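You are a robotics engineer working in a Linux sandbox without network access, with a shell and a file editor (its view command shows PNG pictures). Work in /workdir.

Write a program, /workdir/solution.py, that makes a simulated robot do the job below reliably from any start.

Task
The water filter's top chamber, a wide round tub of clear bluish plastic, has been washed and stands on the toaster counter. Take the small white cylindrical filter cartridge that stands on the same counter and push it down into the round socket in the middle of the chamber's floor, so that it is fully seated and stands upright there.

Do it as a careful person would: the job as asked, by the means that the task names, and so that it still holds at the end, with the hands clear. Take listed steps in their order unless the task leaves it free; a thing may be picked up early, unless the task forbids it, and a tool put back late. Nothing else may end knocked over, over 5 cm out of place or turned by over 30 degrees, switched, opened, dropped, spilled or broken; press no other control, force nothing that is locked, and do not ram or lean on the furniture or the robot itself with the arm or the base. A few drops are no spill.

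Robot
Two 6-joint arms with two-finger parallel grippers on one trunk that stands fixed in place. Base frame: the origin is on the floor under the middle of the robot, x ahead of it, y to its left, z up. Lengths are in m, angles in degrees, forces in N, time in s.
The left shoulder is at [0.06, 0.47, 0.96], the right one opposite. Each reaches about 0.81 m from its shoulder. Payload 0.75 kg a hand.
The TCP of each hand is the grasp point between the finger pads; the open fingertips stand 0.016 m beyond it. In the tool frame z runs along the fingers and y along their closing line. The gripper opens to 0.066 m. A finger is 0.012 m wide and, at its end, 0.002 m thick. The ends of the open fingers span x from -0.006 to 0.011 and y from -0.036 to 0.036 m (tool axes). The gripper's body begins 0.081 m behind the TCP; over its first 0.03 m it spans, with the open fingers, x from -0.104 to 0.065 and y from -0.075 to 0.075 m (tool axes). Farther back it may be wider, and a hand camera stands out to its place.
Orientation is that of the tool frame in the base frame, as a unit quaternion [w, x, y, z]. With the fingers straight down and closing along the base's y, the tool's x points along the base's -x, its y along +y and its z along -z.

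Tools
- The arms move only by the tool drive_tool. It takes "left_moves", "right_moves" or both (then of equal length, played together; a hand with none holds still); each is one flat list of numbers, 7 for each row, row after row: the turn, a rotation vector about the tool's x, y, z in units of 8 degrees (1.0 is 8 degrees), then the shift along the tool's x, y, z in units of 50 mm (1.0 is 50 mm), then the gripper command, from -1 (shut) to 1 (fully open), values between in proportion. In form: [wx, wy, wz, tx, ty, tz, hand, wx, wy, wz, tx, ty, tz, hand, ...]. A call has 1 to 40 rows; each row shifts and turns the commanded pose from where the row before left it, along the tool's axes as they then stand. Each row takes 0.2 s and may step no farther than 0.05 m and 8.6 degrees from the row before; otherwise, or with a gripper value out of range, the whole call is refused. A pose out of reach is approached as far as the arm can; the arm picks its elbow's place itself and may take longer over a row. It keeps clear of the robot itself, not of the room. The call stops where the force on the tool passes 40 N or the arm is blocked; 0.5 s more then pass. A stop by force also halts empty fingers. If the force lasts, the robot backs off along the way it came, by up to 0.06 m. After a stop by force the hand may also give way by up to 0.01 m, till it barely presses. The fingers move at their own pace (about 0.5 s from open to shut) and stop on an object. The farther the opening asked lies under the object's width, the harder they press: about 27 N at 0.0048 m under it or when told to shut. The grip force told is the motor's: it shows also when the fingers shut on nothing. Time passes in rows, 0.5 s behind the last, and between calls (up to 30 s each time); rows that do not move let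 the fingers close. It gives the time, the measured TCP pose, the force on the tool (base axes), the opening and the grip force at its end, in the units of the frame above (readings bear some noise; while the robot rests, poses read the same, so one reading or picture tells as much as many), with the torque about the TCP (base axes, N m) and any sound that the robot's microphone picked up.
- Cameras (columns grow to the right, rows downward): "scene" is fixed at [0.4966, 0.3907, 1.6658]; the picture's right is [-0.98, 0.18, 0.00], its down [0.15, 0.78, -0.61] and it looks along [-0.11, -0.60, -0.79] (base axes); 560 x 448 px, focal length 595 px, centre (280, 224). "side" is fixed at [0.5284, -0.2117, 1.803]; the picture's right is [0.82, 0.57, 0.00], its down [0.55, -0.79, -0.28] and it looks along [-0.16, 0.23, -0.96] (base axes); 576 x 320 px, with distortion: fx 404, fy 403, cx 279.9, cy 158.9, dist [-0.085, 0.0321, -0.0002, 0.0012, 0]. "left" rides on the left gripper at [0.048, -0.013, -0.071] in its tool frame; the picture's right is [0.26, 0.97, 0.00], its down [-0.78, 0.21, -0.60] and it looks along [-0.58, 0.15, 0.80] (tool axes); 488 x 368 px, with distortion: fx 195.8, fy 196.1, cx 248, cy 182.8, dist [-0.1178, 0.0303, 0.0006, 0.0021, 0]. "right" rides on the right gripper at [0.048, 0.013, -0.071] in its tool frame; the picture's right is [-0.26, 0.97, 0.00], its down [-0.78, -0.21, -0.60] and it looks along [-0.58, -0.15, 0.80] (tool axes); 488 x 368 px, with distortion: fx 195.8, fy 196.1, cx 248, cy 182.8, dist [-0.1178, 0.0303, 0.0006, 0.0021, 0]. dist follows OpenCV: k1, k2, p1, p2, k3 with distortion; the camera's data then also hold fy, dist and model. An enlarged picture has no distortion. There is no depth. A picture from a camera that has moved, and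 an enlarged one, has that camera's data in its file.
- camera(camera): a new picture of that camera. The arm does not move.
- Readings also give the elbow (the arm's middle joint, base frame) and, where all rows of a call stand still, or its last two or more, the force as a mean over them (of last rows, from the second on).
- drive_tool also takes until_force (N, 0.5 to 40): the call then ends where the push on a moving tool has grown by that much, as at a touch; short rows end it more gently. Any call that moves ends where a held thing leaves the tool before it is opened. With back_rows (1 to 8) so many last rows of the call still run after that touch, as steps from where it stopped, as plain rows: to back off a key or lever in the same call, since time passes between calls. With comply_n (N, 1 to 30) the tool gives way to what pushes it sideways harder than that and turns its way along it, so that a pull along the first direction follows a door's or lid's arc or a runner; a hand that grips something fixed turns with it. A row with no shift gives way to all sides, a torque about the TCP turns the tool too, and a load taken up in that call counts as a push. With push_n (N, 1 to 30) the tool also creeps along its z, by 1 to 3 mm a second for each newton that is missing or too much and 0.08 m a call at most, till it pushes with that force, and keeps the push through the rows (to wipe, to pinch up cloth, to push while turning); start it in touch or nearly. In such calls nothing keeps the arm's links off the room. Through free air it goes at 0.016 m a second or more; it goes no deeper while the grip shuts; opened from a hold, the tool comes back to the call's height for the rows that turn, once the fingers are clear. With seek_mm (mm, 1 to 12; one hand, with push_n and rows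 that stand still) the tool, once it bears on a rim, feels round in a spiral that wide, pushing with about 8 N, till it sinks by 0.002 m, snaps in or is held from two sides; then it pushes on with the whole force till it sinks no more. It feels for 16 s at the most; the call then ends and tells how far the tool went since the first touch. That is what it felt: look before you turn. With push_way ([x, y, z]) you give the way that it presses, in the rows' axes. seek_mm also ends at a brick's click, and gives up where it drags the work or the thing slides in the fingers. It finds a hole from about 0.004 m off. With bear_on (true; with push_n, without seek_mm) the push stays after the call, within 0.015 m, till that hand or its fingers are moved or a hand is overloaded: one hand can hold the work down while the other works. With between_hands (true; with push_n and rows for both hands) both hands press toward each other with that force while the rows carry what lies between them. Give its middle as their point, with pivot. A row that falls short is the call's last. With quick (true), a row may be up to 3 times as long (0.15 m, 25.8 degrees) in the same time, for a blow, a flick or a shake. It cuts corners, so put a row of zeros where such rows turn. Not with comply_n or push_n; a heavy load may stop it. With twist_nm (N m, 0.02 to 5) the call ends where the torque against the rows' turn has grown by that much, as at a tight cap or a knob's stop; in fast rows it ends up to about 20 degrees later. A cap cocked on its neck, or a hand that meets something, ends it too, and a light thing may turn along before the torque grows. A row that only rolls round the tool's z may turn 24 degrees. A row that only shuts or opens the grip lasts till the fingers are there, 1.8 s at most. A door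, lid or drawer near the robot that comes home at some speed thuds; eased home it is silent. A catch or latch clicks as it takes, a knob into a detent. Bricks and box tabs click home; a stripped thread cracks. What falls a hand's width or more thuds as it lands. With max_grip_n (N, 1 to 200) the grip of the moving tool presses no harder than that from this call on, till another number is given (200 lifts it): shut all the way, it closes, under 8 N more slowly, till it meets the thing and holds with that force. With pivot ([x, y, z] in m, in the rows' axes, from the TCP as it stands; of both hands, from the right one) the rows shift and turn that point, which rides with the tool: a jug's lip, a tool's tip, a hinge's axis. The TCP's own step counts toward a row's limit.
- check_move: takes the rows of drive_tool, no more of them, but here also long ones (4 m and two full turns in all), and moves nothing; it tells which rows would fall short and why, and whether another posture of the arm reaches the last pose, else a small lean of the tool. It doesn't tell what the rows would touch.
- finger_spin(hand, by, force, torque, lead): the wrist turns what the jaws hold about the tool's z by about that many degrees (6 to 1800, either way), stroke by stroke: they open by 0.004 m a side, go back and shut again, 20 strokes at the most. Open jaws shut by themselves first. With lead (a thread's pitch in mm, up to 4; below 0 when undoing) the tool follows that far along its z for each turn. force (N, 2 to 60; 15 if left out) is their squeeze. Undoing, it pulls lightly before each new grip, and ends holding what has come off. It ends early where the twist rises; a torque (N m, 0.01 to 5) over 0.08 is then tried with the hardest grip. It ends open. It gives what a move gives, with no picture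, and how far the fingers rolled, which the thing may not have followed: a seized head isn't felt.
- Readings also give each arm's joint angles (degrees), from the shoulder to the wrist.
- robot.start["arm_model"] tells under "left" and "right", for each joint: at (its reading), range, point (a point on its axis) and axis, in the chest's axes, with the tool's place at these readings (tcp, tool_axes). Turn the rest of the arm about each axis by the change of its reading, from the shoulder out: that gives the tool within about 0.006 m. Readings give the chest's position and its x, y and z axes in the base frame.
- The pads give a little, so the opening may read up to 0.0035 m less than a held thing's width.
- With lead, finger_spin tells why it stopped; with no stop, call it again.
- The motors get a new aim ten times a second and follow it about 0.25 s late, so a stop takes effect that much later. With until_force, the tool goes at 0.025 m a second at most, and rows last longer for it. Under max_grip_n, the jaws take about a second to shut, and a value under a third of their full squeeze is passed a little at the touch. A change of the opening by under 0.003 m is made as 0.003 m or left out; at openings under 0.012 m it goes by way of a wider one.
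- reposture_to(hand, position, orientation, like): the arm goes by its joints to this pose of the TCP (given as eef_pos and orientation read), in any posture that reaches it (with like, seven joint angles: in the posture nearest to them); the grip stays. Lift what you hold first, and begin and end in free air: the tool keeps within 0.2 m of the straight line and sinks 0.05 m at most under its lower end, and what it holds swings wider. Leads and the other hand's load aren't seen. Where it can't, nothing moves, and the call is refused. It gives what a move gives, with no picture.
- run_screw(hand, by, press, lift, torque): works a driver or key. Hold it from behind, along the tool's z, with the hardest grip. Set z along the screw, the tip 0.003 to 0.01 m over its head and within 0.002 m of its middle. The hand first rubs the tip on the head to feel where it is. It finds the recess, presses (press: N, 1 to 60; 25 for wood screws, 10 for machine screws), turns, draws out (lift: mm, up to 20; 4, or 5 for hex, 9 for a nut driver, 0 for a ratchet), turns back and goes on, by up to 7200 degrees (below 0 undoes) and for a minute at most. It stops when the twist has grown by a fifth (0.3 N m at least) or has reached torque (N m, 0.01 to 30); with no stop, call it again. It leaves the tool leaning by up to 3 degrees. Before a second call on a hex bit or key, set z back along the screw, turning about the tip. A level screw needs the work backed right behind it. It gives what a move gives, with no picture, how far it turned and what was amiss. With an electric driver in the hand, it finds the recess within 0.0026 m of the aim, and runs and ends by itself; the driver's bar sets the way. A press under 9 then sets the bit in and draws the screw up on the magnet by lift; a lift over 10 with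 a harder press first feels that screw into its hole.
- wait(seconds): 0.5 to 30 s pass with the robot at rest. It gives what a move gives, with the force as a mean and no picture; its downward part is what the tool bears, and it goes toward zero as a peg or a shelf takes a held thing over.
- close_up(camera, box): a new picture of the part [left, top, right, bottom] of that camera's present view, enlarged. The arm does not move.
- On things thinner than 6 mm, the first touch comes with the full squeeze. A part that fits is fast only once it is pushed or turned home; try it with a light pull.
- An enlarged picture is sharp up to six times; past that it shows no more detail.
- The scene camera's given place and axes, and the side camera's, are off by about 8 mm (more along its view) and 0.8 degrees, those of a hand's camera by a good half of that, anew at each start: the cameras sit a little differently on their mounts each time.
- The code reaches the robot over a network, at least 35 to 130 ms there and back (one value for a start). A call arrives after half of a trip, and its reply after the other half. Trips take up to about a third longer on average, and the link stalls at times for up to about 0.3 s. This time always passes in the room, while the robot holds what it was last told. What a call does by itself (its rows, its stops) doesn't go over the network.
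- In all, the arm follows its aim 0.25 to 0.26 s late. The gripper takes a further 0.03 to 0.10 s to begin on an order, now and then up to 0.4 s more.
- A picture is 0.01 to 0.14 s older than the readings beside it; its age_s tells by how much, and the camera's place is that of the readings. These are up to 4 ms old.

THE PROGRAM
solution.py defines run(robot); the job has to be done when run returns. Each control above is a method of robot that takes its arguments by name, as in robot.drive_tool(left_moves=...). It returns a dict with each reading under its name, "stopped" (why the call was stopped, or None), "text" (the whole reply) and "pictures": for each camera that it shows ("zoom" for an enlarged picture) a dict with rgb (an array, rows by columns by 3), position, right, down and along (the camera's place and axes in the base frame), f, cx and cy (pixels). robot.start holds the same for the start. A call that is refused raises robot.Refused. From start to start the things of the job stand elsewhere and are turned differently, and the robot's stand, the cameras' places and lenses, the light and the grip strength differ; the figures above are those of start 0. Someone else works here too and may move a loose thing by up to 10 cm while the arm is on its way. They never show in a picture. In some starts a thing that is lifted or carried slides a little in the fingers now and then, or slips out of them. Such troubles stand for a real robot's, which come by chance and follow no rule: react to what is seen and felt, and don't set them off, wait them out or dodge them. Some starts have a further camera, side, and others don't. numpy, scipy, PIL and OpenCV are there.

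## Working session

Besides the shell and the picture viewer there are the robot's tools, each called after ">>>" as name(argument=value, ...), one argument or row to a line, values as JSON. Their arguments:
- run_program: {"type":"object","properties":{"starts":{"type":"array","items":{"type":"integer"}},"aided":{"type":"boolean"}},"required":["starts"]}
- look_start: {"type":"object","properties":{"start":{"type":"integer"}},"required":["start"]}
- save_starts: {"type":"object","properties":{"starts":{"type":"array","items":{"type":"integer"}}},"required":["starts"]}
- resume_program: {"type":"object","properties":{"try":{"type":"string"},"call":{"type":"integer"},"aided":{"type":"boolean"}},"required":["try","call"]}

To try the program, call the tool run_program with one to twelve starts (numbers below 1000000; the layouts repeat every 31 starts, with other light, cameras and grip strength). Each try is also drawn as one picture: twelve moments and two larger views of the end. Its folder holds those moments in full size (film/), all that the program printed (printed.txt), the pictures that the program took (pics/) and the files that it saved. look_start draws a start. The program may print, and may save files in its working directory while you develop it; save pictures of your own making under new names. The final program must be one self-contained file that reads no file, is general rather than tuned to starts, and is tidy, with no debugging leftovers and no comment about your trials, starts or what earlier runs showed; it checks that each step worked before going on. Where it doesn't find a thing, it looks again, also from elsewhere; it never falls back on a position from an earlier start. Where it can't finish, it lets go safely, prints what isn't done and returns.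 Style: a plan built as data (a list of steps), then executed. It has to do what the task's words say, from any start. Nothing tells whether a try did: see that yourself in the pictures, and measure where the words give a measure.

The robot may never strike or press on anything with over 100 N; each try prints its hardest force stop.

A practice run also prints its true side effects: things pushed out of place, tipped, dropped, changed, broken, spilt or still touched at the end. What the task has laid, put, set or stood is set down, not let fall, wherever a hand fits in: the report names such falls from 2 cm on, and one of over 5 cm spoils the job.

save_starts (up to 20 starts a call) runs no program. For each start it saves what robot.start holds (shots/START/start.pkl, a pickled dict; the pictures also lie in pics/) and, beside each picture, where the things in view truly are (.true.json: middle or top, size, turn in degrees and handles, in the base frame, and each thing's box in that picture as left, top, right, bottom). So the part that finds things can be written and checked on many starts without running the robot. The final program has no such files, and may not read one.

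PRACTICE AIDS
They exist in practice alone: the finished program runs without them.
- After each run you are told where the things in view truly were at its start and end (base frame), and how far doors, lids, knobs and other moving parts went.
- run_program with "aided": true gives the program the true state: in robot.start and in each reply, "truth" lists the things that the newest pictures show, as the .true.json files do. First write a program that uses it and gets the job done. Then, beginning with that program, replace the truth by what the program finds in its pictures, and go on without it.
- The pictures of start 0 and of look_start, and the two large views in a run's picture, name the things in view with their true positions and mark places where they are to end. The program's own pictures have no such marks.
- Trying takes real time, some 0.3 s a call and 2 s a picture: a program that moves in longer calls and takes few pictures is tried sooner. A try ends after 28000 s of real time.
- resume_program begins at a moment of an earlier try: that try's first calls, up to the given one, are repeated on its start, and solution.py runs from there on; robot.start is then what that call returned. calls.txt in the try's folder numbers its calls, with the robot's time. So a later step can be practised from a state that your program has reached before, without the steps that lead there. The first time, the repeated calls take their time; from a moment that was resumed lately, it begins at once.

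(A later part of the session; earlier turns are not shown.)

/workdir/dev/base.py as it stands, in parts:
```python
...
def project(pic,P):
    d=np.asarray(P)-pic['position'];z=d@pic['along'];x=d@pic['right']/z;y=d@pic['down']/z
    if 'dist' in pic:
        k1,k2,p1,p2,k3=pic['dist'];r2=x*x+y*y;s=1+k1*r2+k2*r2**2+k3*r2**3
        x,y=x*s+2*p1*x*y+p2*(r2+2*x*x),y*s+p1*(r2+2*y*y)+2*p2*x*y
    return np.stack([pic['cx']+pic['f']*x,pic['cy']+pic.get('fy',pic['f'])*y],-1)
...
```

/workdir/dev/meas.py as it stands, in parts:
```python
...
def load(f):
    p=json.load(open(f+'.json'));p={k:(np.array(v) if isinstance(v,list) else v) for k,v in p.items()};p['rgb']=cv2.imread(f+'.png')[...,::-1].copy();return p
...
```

View /workdir/m2.png

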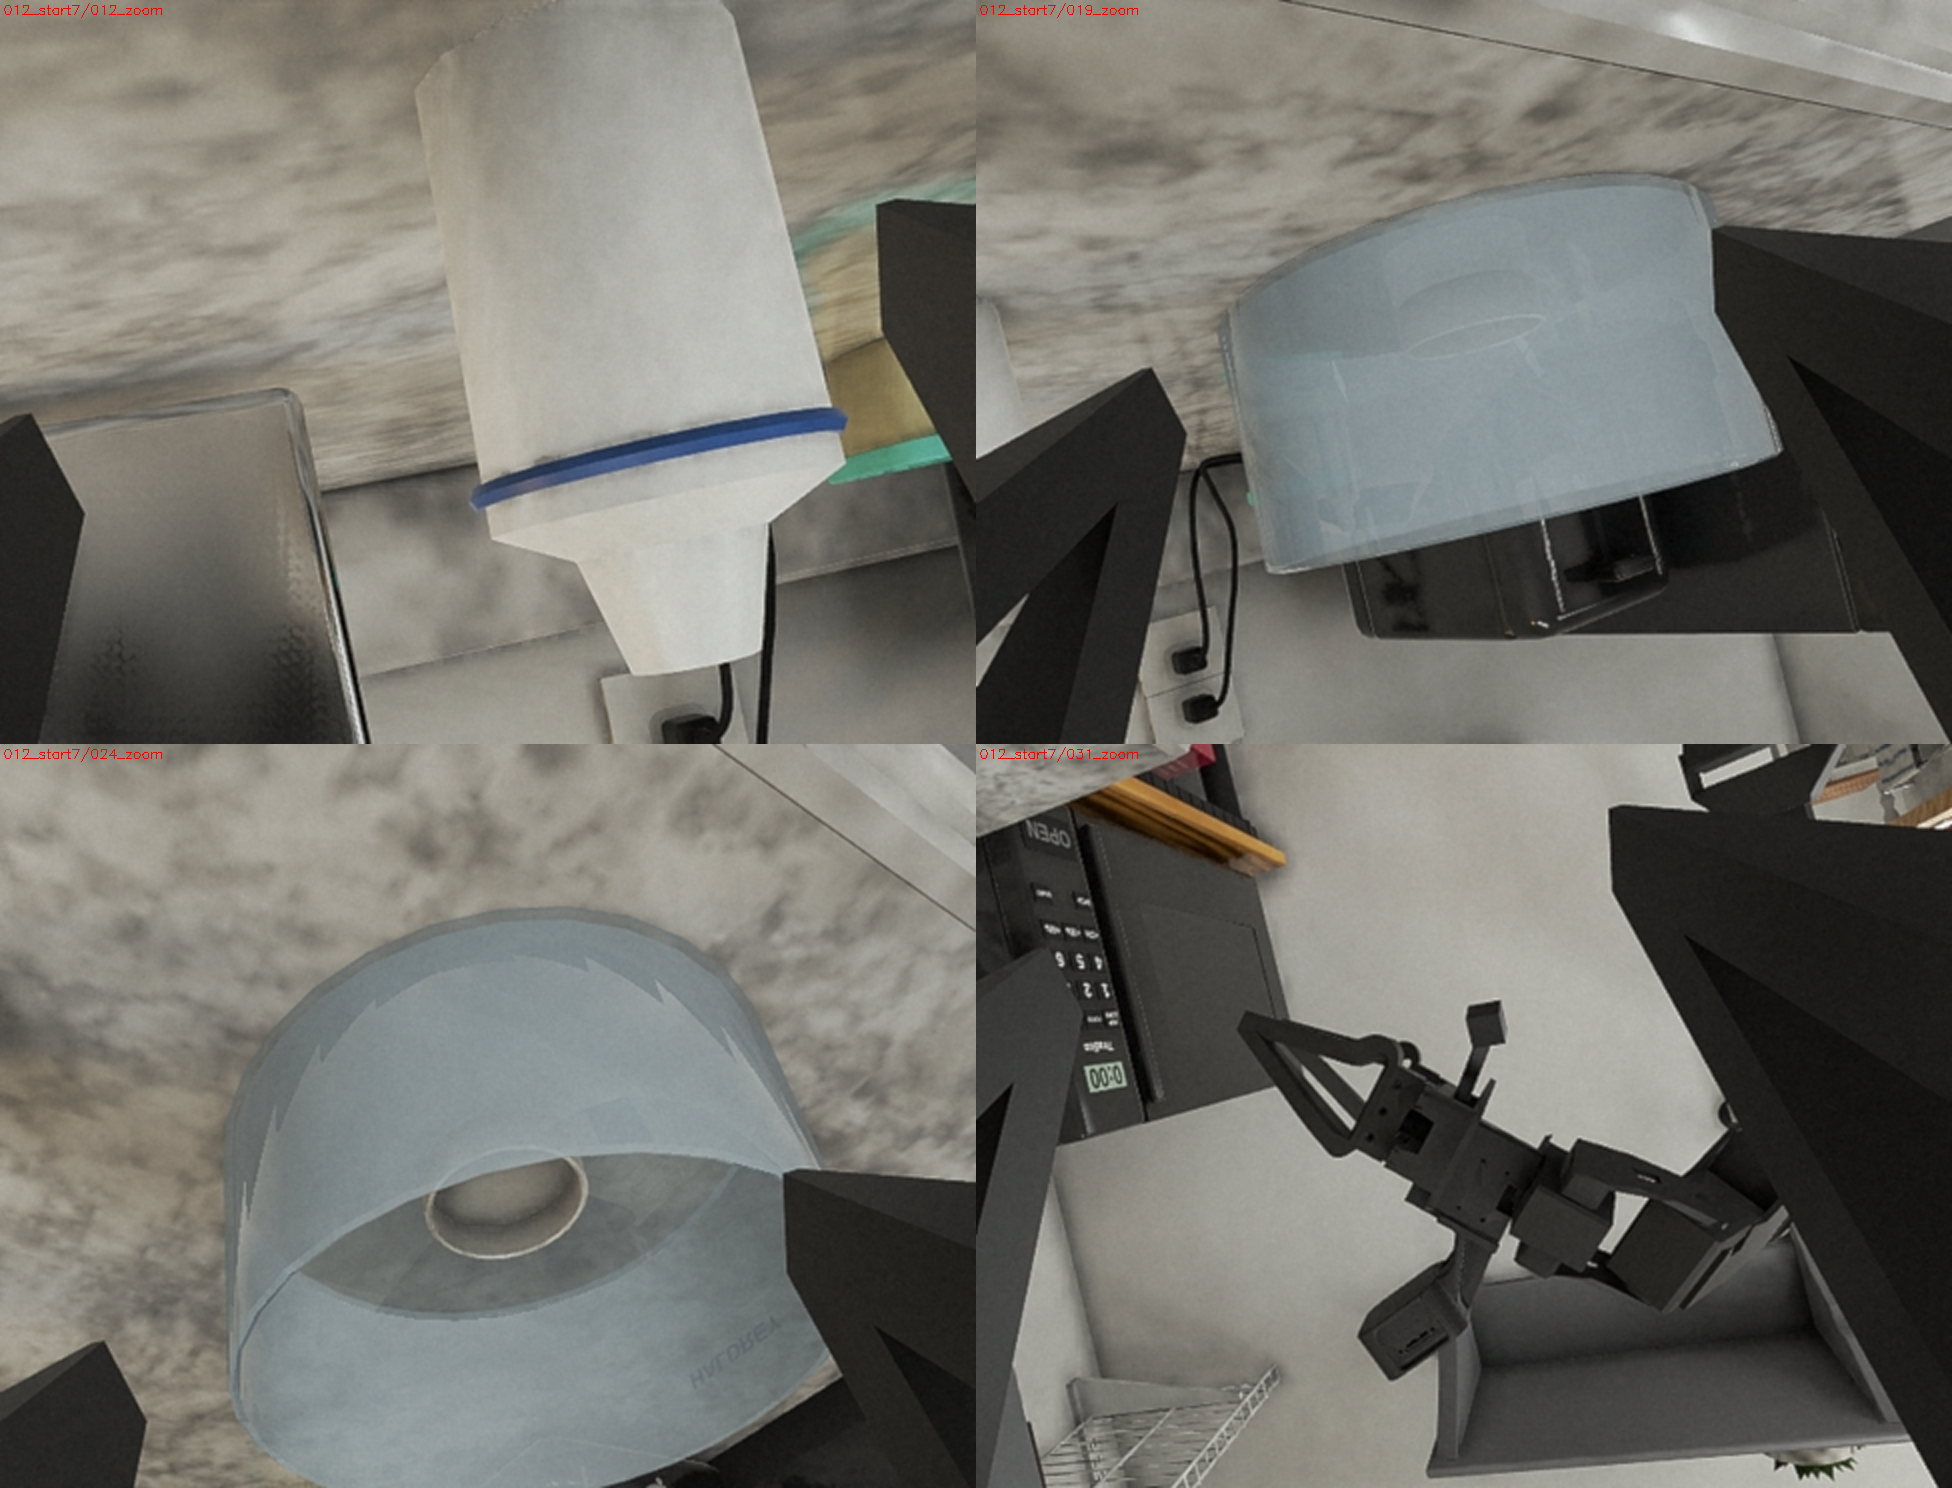

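```bash
cd /workdir; ls; ls dev runs; cat dev/base.py; cat dev/collect.py
```

```text
dev
m.png
m2.png
m_right.png
m_scene.png
m_side.png
pics
runs
shots
solution.py
start0
summ.py
dev:
base.py
collect.py
meas.py
mont.py
reach.py
t1.py

runs:
002_start0
003_start0
004_start7
005_start7
006_start7
007_start7
008_start7
009_start7
011_start0
011_start13
011_start2
011_start6
012_start7
import numpy as np, pickle
from scipy.spatial.transform import Rotation as Rot
np.set_printoptions(precision=4,suppress=True,linewidth=200)
DOWN=np.diag([-1.,1.,-1.])
def quat(q): return Rot.from_quat([q[1],q[2],q[3],q[0]]).as_matrix()
def pose(r,h): return np.array(r[h+'_eef_pos']),quat(r[h+'_orientation'])
def rows(p0,R0,p1,R1,g,step=0.04,turn=7.):
    rv=Rot.from_matrix(R0.T@R1).as_rotvec()
    n=int(max(1,np.ceil(np.linalg.norm(p1-p0)/step),np.ceil(np.degrees(np.linalg.norm(rv))/turn)))
    out=[];R=R0
    for i in range(n):
        out+=list(np.degrees(rv/n)/8)+list(R.T@((p1-p0)/n)/0.05)+[g]
        R=R@Rot.from_rotvec(rv/n).as_matrix()
    return [float(x) for x in out]
def project(pic,P):
    d=np.asarray(P)-pic['position'];z=d@pic['along'];x=d@pic['right']/z;y=d@pic['down']/z
    if 'dist' in pic:
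        k1,k2,p1,p2,k3=pic['dist'];r2=x*x+y*y;s=1+k1*r2+k2*r2**2+k3*r2**3
        x,y=x*s+2*p1*x*y+p2*(r2+2*x*x),y*s+p1*(r2+2*y*y)+2*p2*x*y
    return np.stack([pic['cx']+pic['f']*x,pic['cy']+pic.get('fy',pic['f'])*y],-1)
def truth(r,name):
    t=r['truth']
    if isinstance(t,dict): t=t.get('things',t)
    for x in t:
        if x['name']==name: return x
def show(tag,r,h='right'):
    p,R=pose(r,h)
    print(tag,'t',r['time'],p,np.degrees(Rot.from_matrix(R@DOWN.T).as_rotvec()).round(2),'F',r[h+'_contact_force'],'T',r[h+'_wrist_torque'],'w',r[h+'_gripper_width'],r[h+'_gripper_force'],r['stopped'],list(r.get('pictures',{})))
def leaning(az,tilt):
    a,t=np.radians([az,tilt])
    z=np.array([np.sin(t)*np.cos(a),np.sin(t)*np.sin(a),-np.cos(t)])
    x=np.array([np.cos(t)*np.cos(a),np.cos(t)*np.sin(a),np.sin(t)])
    return np.column_stack([x,np.cross(z,x),z])
def fk(model,q,chest=np.array([0,0,0.96])):
    R=np.eye(3);t=np.zeros(3)
    for at,pt,ax,qi in zip(model['at'],model['point'],model['axis'],q):
        ax=np.array(ax,float)
        if not ax.any(): continue
        Ri=Rot.from_rotvec(ax/np.linalg.norm(ax)*np.radians(qi-at)).as_matrix();pt=np.array(pt)
        t=t+R@(pt-Ri@pt);R=R@Ri
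    return R@np.array(model['tcp'])+t+chest,R@np.array(model['tool_axes']).T
def ik(h,p,R):
    """joint angles (7) with elbow up and positive wrist angle"""
    sg=1 if h=='right' else -1
    w=p-0.2*R[:,2]-np.array([0.06,-0.47*sg,0.96])
    L1,L2=np.hypot(0.3,0.06),0.3
    D=np.linalg.norm(w)
    if D>=L1+L2: return None,D
    a=np.arctan2(w[1],w[0]);el=np.arctan2(w[2],np.hypot(w[0],w[1]))
    up=el+np.arccos((L1*L1+D*D-L2*L2)/(2*L1*D));fo=el-np.arccos((L2*L2+D*D-L1*L1)/(2*L2*D))
    off=np.arctan2(0.06,0.3)
    q2=np.pi/2-off-up;q4=up-fo+off
    F=Rot.from_euler('ZY',[a,-fo]).as_matrix()
    M=F.T@np.column_stack([R[:,2],R[:,1],-R[:,0]])
    e=Rot.from_matrix(M).as_euler('XYX')
    return np.degrees([sg*a,q2,0,q4,sg*e[0],e[1],sg*e[2]]),D
class Arm:
    def __init__(s,robot): s.robot=robot;s.r=robot.start;s.g={'left':1,'right':1}
    def go(s,h,p,R=None,step=0.04,fix=0,tag='go',**kw):
        for i in range(fix+1):
            p0,R0=pose(s.r,h)
            if R is None: R=R0
            if i and np.linalg.norm(p-p0)<0.0008: break
            s.r=s.robot.drive_tool(**{h+'_moves':rows(p0,R0,np.array(p,float),R,s.g[h],step)},**kw)
            p0,R0=pose(s.r,h)
            print(tag,'t',s.r['time'],p0,'err',((p0-p)*1e3).round(1),np.degrees(Rot.from_matrix(R0@R.T).as_rotvec()).round(1),'D %.3f'%ik(h,p0,R0)[1],'F',s.r[h+'_contact_force'],'w',s.r[h+'_gripper_width'],s.r['stopped'] or '',[l for l in s.r['text'].split('\n') if 'sound' in l or 'hear' in l] or '')
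            if s.r['stopped']: break
        return s.r
    def grip(s,h,g,**kw):
        s.g[h]=g;s.r=s.robot.drive_tool(**{h+'_moves':[0,0,0,0,0,0,g]*2},**kw);print('grip',g,s.r[h+'_gripper_width'],s.r[h+'_gripper_force'])
    def zoom(s,cam,P,w):
        pic=s.robot.start['pictures'][cam];u,v=project(pic,P);H,W=pic['rgb'].shape[:2];hh=w*H/W
        u=np.clip(u,w,W-w);v=np.clip(v,hh,H-hh)
        return s.robot.close_up(camera=cam,box=[int(u-w),int(v-hh),int(u+w),int(v+hh)])
    def true(s,h,cam='scene'):
        r=s.robot.camera(camera=cam);c=truth(r,'new filter cartridge');k=truth(r,'filter top chamber')
        p,R=pose(s.r,h)
        print('   true',c and (c['centre'],c['tilt'],c['foot_top_z'],'tcp-c',((p-c['centre'])*1e3).round(1)),k and (k['centre'],k['tilt']))
        return c and np.array(c['centre'])
class Arm2(Arm):
    def __init__(s,robot):
        Arm.__init__(s,robot);s.cmd={h:pose(s.r,h) for h in ('left','right')};s.log=[];s.shots=[]
    def to(s,h,p,R,step=0.04,tag='to',**kw):
        """command so that measured + delta = target"""
        pc,Rc=s.cmd[h];pm,Rm=pose(s.r,h)
        p1=pc+p-pm;R1=R@Rm.T@Rc
        s.r=s.robot.drive_tool(**{h+'_moves':rows(pc,Rc,p1,R1,s.g[h],step)},**kw)
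        s.cmd[h]=(p1,R1) if not s.r['stopped'] else pose(s.r,h)
        p0,R0=pose(s.r,h)
        s.log.append(dict(h=h,cmd=s.cmd[h],meas=(p0,R0),F=s.r[h+'_contact_force'],T=s.r[h+'_wrist_torque'],stop=s.r['stopped'],tgt=(p,R)))
        print(tag,'t',s.r['time'],p0,'err',((p0-p)*1e3).round(1),np.degrees(Rot.from_matrix(R0@R.T).as_rotvec()).round(1),'D %.3f'%ik(h,p0,R0)[1],'F',s.r[h+'_contact_force'],'w',s.r[h+'_gripper_width'],s.r['stopped'] or '')
    def fine(s,h,p,R,n=2,tol=0.0015,**kw):
        for i in range(n):
            s.to(h,p,R,**kw)
            if np.linalg.norm(pose(s.r,h)[0]-p)<tol: break
    def shot(s,h,tag,box=None):
        r=s.robot.camera(camera=h) if box is None else s.robot.close_up(camera=h,box=box)
        s.shots.append(dict(tag=tag,h=h,pic=r['pictures'][h if box is None else 'zoom'],box=box,truth=r.get('truth'),pose=pose(s.r,h),w=s.r[h+'_gripper_width']))
        return r
    def tr(s,h,tag):
        r=s.shot(h,tag);c=truth(r,'new filter cartridge');k=truth(r,'filter top chamber');p,R=pose(s.r,h)
        print('   true',tag,c and (c['centre'],c['tilt'],'tcp-c',((p-c['centre'])*1e3).round(1)),k and (k['centre'],k['tilt']))
        return c and np.array(c['centre']),k and np.array(k['centre'])
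def run(robot):
    A=Arm2(robot)
    try: job(robot,A)
    finally: pickle.dump(dict(log=A.log,shots=A.shots,start={k:v for k,v in robot.start.items()}),open('data.pkl','wb'))
def job(robot,A):
    r=robot.start;h='right';TH=56;Z=np.array([0,0,1.]);BOX=[128,90,368,271]
    c=np.array(truth(r,'new filter cartridge')['centre']);s=np.array(truth(r,'filter cartridge socket')['top'])
    c[2]=0.91
    A.to('left',np.array([0.28,0.45,1.12]),DOWN)
    m=(c+s)/2;m[2]=0.95
    pic=r['pictures']['scene'];u,v=project(pic,m+[0,-0.1,0]);u=np.clip(u,100,460);v=np.clip(v,80,368)
    z=robot.close_up(camera='scene',box=[int(u-100),int(v-80),int(u+100),int(v+80)]);A.shots.append(dict(tag='scene',pic=z['pictures']['zoom'],truth=z['truth']))
    az=lambda p,d:np.degrees(np.arctan2(p[1]+0.47,p[0]-0.06))+d
    R=leaning(az(c,20),TH);u=np.array([R[0,2],R[1,2],0]);u/=np.linalg.norm(u)
    A.to(h,c-0.14*u+0.2*Z,R);c,k=A.tr(h,'far');c[2]=0.91
    R=leaning(az(c,20),TH);u=np.array([R[0,2],R[1,2],0]);u/=np.linalg.norm(u)
    for i in range(3):
        A.to(h,c-0.06*u+0.13*Z,R);c2,k=A.tr(h,'near');c2[2]=0.91;A.shot(h,'near',BOX)
        if np.linalg.norm(c2-c)<0.005: break
        c=c2
    A.to(h,c-0.03*u+0.095*Z,R,step=0.01);A.tr(h,'close');A.shot(h,'close',BOX)
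    A.fine(h,c-0.004*u+0.074*Z,R,n=3,step=0.008);c2,k=A.tr(h,'at');A.shot(h,'at',BOX)
    A.grip(h,-1);A.tr(h,'held');A.shot(h,'held',BOX)
    if A.r['right_gripper_width']<0.01: return
    A.to(h,c+0.14*Z,R,step=0.015);A.tr(h,'lift')
    R=leaning(az(s,11),TH);u=np.array([R[0,2],R[1,2],0]);u/=np.linalg.norm(u)
    A.to(h,c+0.2*Z,leaning(az(c,20),TH),step=0.02)
    s=k.copy();s[2]=0.91
    A.to(h,s-0.15*u+0.2*Z,R,step=0.02);c,k=A.tr(h,'outside');A.shot(h,'outside',BOX)
    if c[2]<1.0: return
    s=k.copy();s[2]=0.91
    A.to(h,s-0.04*u+0.195*Z,R,step=0.02);c,k=A.tr(h,'over')
    for z,b in ((0.09,0.02),(0.073,0.0),(0.066,0.0),(0.058,0),(0.05,0),(0.04,0)):
        p,_=pose(A.r,h)
        if np.linalg.norm(p-c)>0.07: return
        A.to(h,p+s+z*Z-b*u-c,R,step=0.006);c,k=A.tr(h,'down%d'%(z*1e3))
    A.r=robot.drive_tool(right_moves=[0,0,0,0,0,0,-1]*25,push_n=25,push_way=list(pose(A.r,h)[1].T@-Z));show('push',A.r);print([l for l in A.r['text'].split('\n') if not l.startswith(('left','right','chest','time'))]);A.tr(h,'pushed')
    A.r=robot.wait(seconds=0.5);show('after',A.r)
    A.cmd[h]=pose(A.r,h)
    A.grip(h,0.6);A.tr(h,'open');A.shot(h,'open',BOX)
    p,_=pose(A.r,h)
    A.to(h,p+0.07*Z-0.03*u,R,step=0.02);A.tr(h,'up');A.shot(h,'up',BOX)
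    A.to(h,p+0.13*Z-0.10*u,R,step=0.02);A.tr(h,'away');A.shot(h,'away',BOX)
```

```bash
cd /workdir; ls runs/012_start7/pics runs/011_start6/pics; cat dev/mont.py; cat dev/meas.py; cat shots/0/*scene*.true.json | head -c 3000; ls shots/0
```

```text
runs/011_start6/pics:
000_left.json
000_left.png
000_right.json
000_right.png
000_scene.json
000_scene.png
000_side.json
000_side.png
002_zoom.json
002_zoom.png
005_right.json
005_right.png
007_right.json
007_right.png
008_zoom.json
008_zoom.png
010_right.json
010_right.png
011_zoom.json
011_zoom.png
013_right.json
013_right.png
014_zoom.json
014_zoom.png
017_right.json
017_right.png
018_zoom.json
018_zoom.png
020_right.json
020_right.png
024_right.json
024_right.png
025_zoom.json
025_zoom.png
027_right.json
027_right.png
030_right.json
030_right.png
032_right.json
032_right.png
034_right.json
034_right.png
036_right.json
036_right.png
038_right.json
038_right.png
041_right.json
041_right.png
044_right.json
044_right.png
047_right.json
047_right.png
048_zoom.json
048_zoom.png
050_right.json
050_right.png
051_zoom.json
051_zoom.png
054_right.json
054_right.png
055_zoom.json
055_zoom.png

runs/012_start7/pics:
000_left.json
000_left.png
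000_right.json
000_right.png
000_scene.json
000_scene.png
000_side.json
000_side.png
004_scene.json
004_scene.png
007_scene.json
007_scene.png
011_right.json
011_right.png
012_zoom.json
012_zoom.png
018_right.json
018_right.png
019_zoom.json
019_zoom.png
023_right.json
023_right.png
024_zoom.json
024_zoom.png
030_right.json
030_right.png
031_zoom.json
031_zoom.png
import sys,cv2,numpy as np
out=sys.argv[1];cols=int(sys.argv[2]);w=int(sys.argv[3]);ims=[]
for f in sys.argv[4:]:
    im=cv2.imread(f);im=cv2.resize(im,(w,int(w*im.shape[0]/im.shape[1])),interpolation=cv2.INTER_AREA if w<im.shape[1] else cv2.INTER_CUBIC);cv2.putText(im,'/'.join(f.split('/')[-3::2])[-34:-4],(3,14),0,0.45,(0,0,255),1);ims.append(im)
h=max(i.shape[0] for i in ims);ims=[np.pad(i,((0,h-i.shape[0]),(0,0),(0,0))) for i in ims]
while len(ims)%cols: ims.append(np.zeros_like(ims[0]))
cv2.imwrite(out,np.vstack([np.hstack(ims[i:i+cols]) for i in range(0,len(ims),cols)]))
import json,numpy as np,cv2,sys
sys.path.insert(0,'dev');from base import *
from scipy.optimize import least_squares
def load(f):
    p=json.load(open(f+'.json'));p={k:(np.array(v) if isinstance(v,list) else v) for k,v in p.items()};p['rgb']=cv2.imread(f+'.png')[...,::-1].copy();return p
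def circ(c,r,n=90):
    a=np.linspace(0,2*np.pi,n);return np.array(c)+r*np.stack([np.cos(a),np.sin(a),0*a],1)
def draw(p,circles,shift,k=2):
    im=cv2.resize(p['rgb'],None,fx=k,fy=k,interpolation=cv2.INTER_CUBIC)
    for c,r in circles:
        uv=(project(p,circ(c,r))+shift)*k
        for q in uv: cv2.circle(im,(int(q[0]),int(q[1])),1,(255,0,0),-1)
    return im
if __name__=='__main__':
    P='runs/002_start0/pics/'
    a=load(P+'001_zoom');b=load(P+'002_zoom')
    x,y=0.488,-0.163
    top=project(a,np.array([x,y,0.985]));sh=np.array([176,154])-top;print(sh)
    i1=draw(a,[((x,y,0.985),0.0075),((x,y,0.91),0.021),((x,y,0.962),0.0235),((x,y,0.971),0.011)],sh)
    x,y=0.56,0.06
    top=project(b,np.array([x,y,0.93]));sh=np.array([174,232])-top;print(sh)
    i2=draw(b,[((x,y,0.93),0.025),((x,y,0.93),0.0275),((x,y,0.914),0.0275),((x,y,0.914),0.025)],sh)
    cv2.imwrite('m.png',np.hstack([i1[150:850,100:700],i2[150:850,0:700]])[...,::-1])
pics
start.pklcat: 'shots/0/*scene*.true.json': No such file or directory
```

View /workdir/start0/pics/000_scene.png

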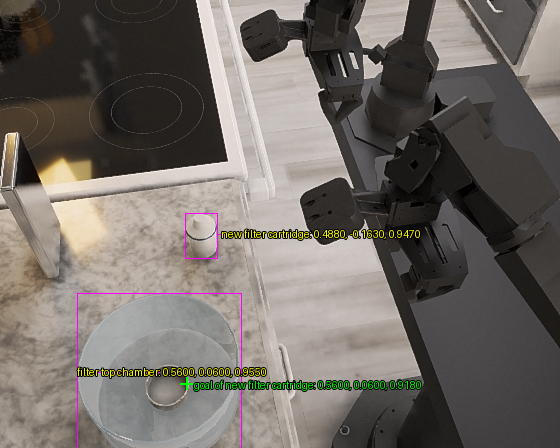

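```bash
cd /workdir; python dev/mont.py m.png 2 700 runs/012_start7/pics/012_zoom.png runs/012_start7/pics/019_zoom.png runs/012_start7/pics/024_zoom.png runs/012_start7/pics/031_zoom.png; python dev/mont.py m2.png 3 488 runs/011_start6/pics/{005,007,010,013,017,024,027,030,034,038,047,050}_right.png; ls shots/0/pics; cat shots/0/pics/*scene.true.json
```

```text
000_left.json
000_left.png
000_left.true.json
000_right.json
000_right.png
000_right.true.json
000_scene.json
000_scene.png
000_scene.true.json
000_side.json
000_side.png
000_side.true.json
{"time_s": 0.0, "things": [{"name": "new filter cartridge", "centre": [0.488, -0.163, 0.947], "size": [0.044, 0.044, 0.075], "yaw": -91.0, "tilt": 0, "foot_top_z": [0.91, 0.985], "box": [185, 213, 217, 258]}, {"name": "filter cartridge socket", "top": [0.56, 0.06, 0.918], "size": [0.05, 0.05], "yaw": 180.0}, {"name": "filter top chamber", "centre": [0.56, 0.06, 0.955], "size": [0.192, 0.192, 0.09], "yaw": 180.0, "tilt": 0, "foot_top_z": [0.91, 1.0], "box": [77, 293, 241, 448]}]}
```

View /workdir/m.png

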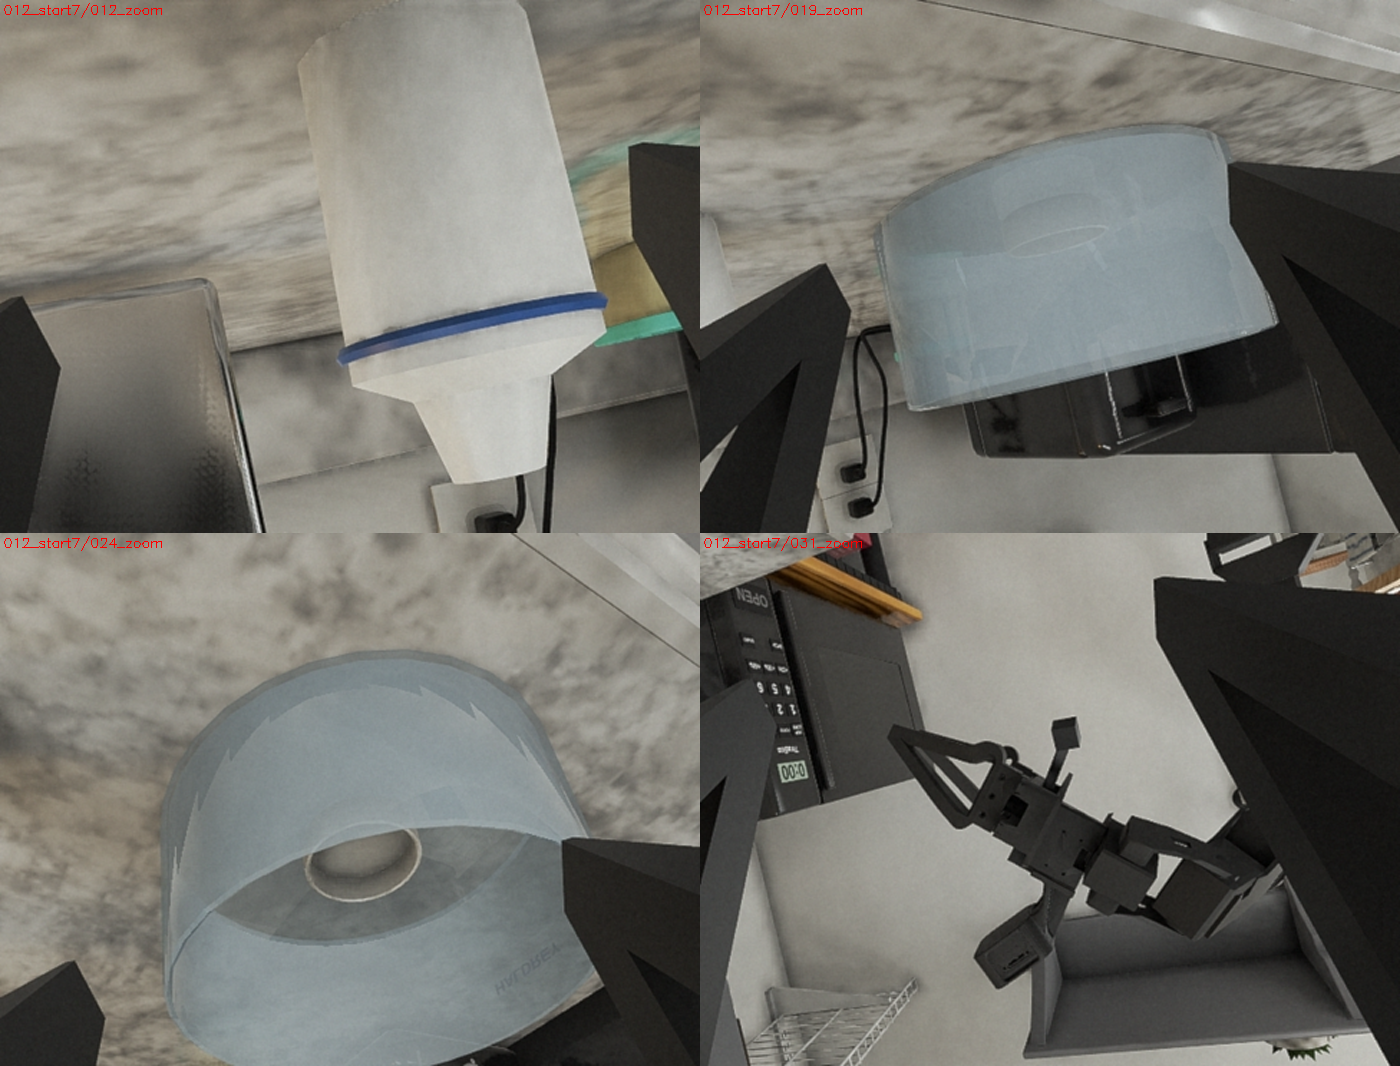

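View /workdir/m2.png

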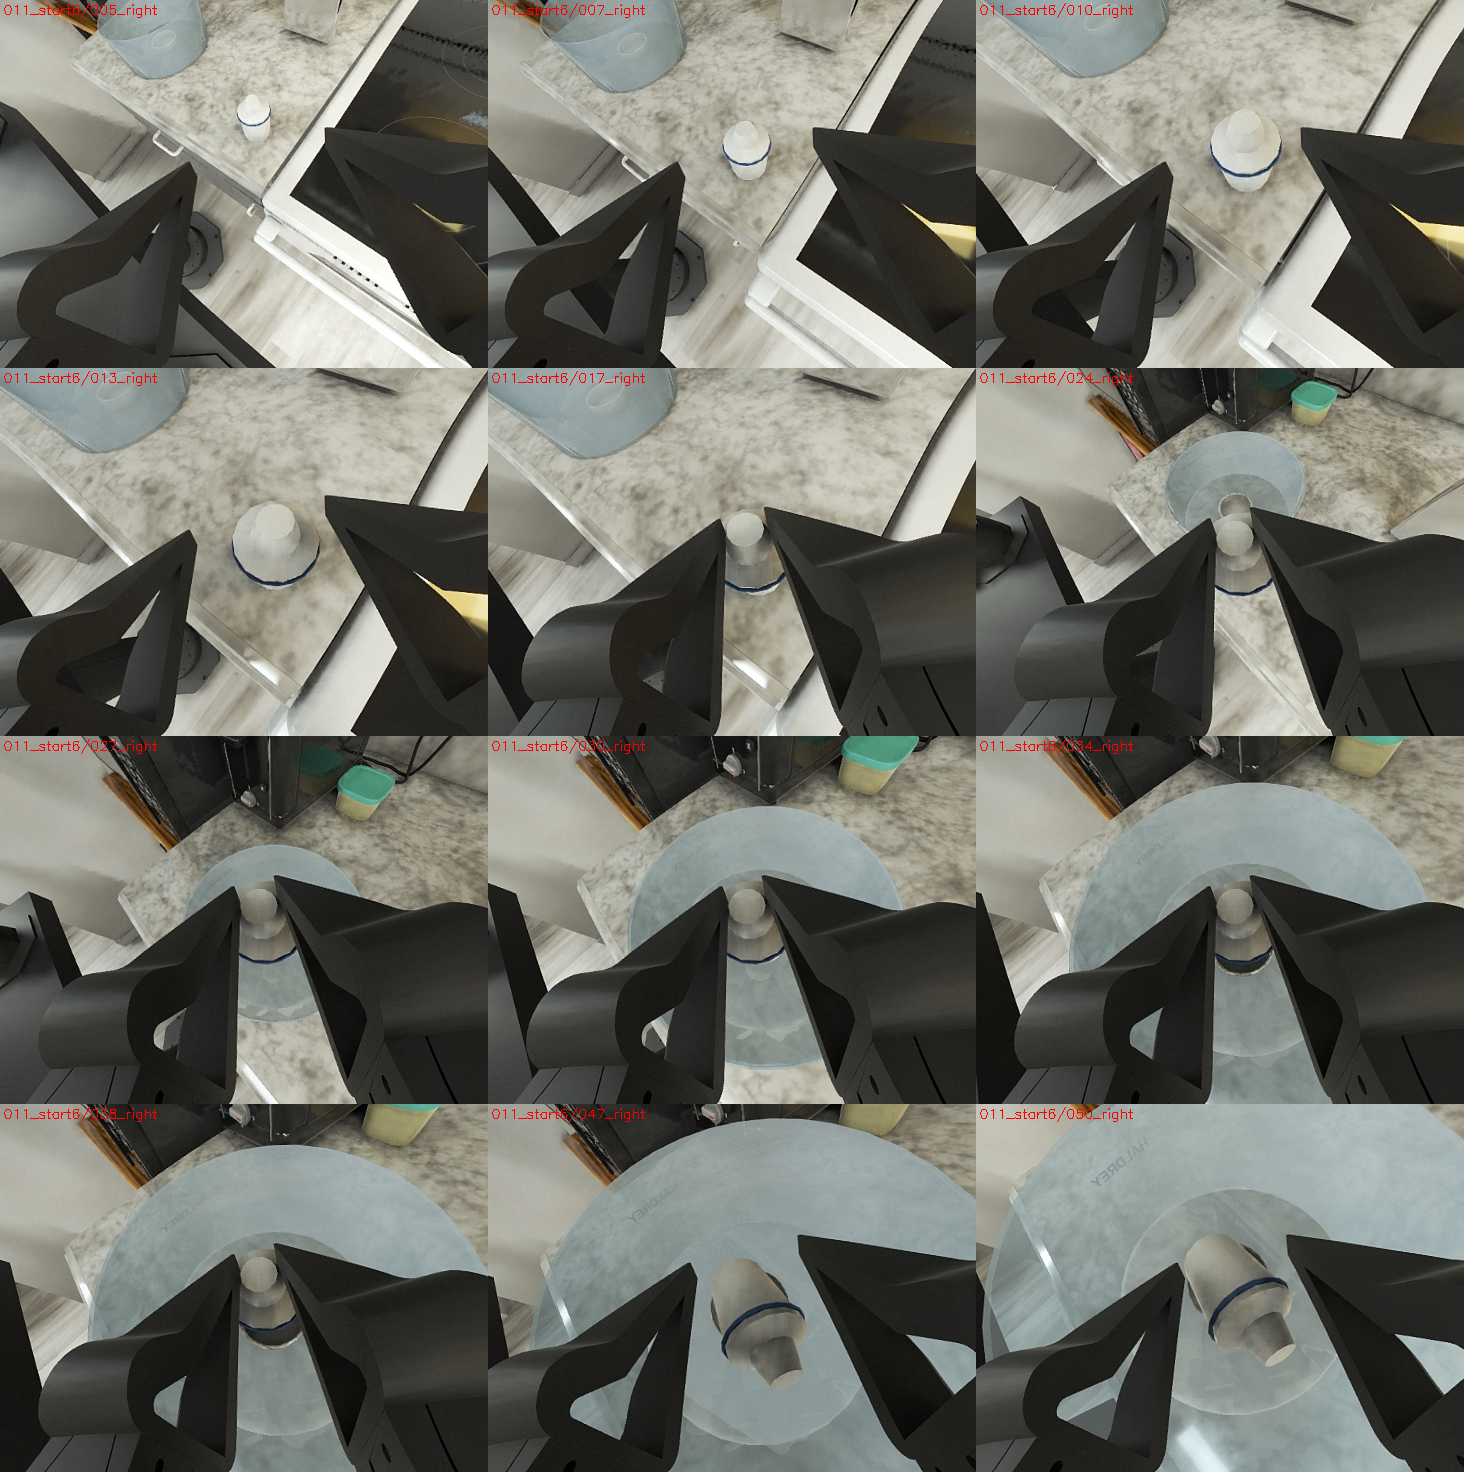

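```bash
cd /workdir; cat > dev/prof.py <<'E'
import sys,pickle,cv2;sys.path.insert(0,'dev');from base import *
d=pickle.load(open('runs/012_start7/data.pkl','rb'))
pic,z,tr,L,Rr=d[3]
p,R=L;print(p,R,z['position'],z['f'],z['rgb'].shape, R.T@(z['position']-p))
# rectify the tool's x-z plane
s=4000
X,Zz=np.meshgrid(np.arange(-0.13,0.10,1/s),np.arange(-0.22,0.04,1/s))
P=p+X[...,None]*R[:,0]+Zz[...,None]*R[:,2]
uv=project(z,P).astype(np.float32)
im=cv2.remap(z['rgb'],uv[...,0],uv[...,1],cv2.INTER_CUBIC)
im=(255*(im/255.)**0.55).astype(np.uint8)
for x in np.arange(-0.12,0.1,0.02):
    u=int((x+0.13)*s);cv2.line(im,(u,0),(u,im.shape[0]),(255,0,0),1);cv2.putText(im,'%d'%round(x*1e3),(u+2,12),0,0.4,(0,0,255))
for x in np.arange(-0.2,0.04,0.02):
    u=int((x+0.22)*s);cv2.line(im,(0,u),(im.shape[1],u),(255,0,0),1);cv2.putText(im,'%d'%round(x*1e3),(2,u-2),0,0.4,(0,0,255))
cv2.imwrite('m.png',im[...,::-1])
E
python dev/prof.py
```

```text
[0.3612 0.1676 1.1112] [[-0.6319  0.0886  0.77  ]
 [ 0.0595  0.9961 -0.0657]
 [-0.7728  0.0043 -0.6347]] [ 0.2216 -0.2019  1.1216] 405.7 (372, 488, 3) [ 0.0582 -0.3804 -0.0898]
```

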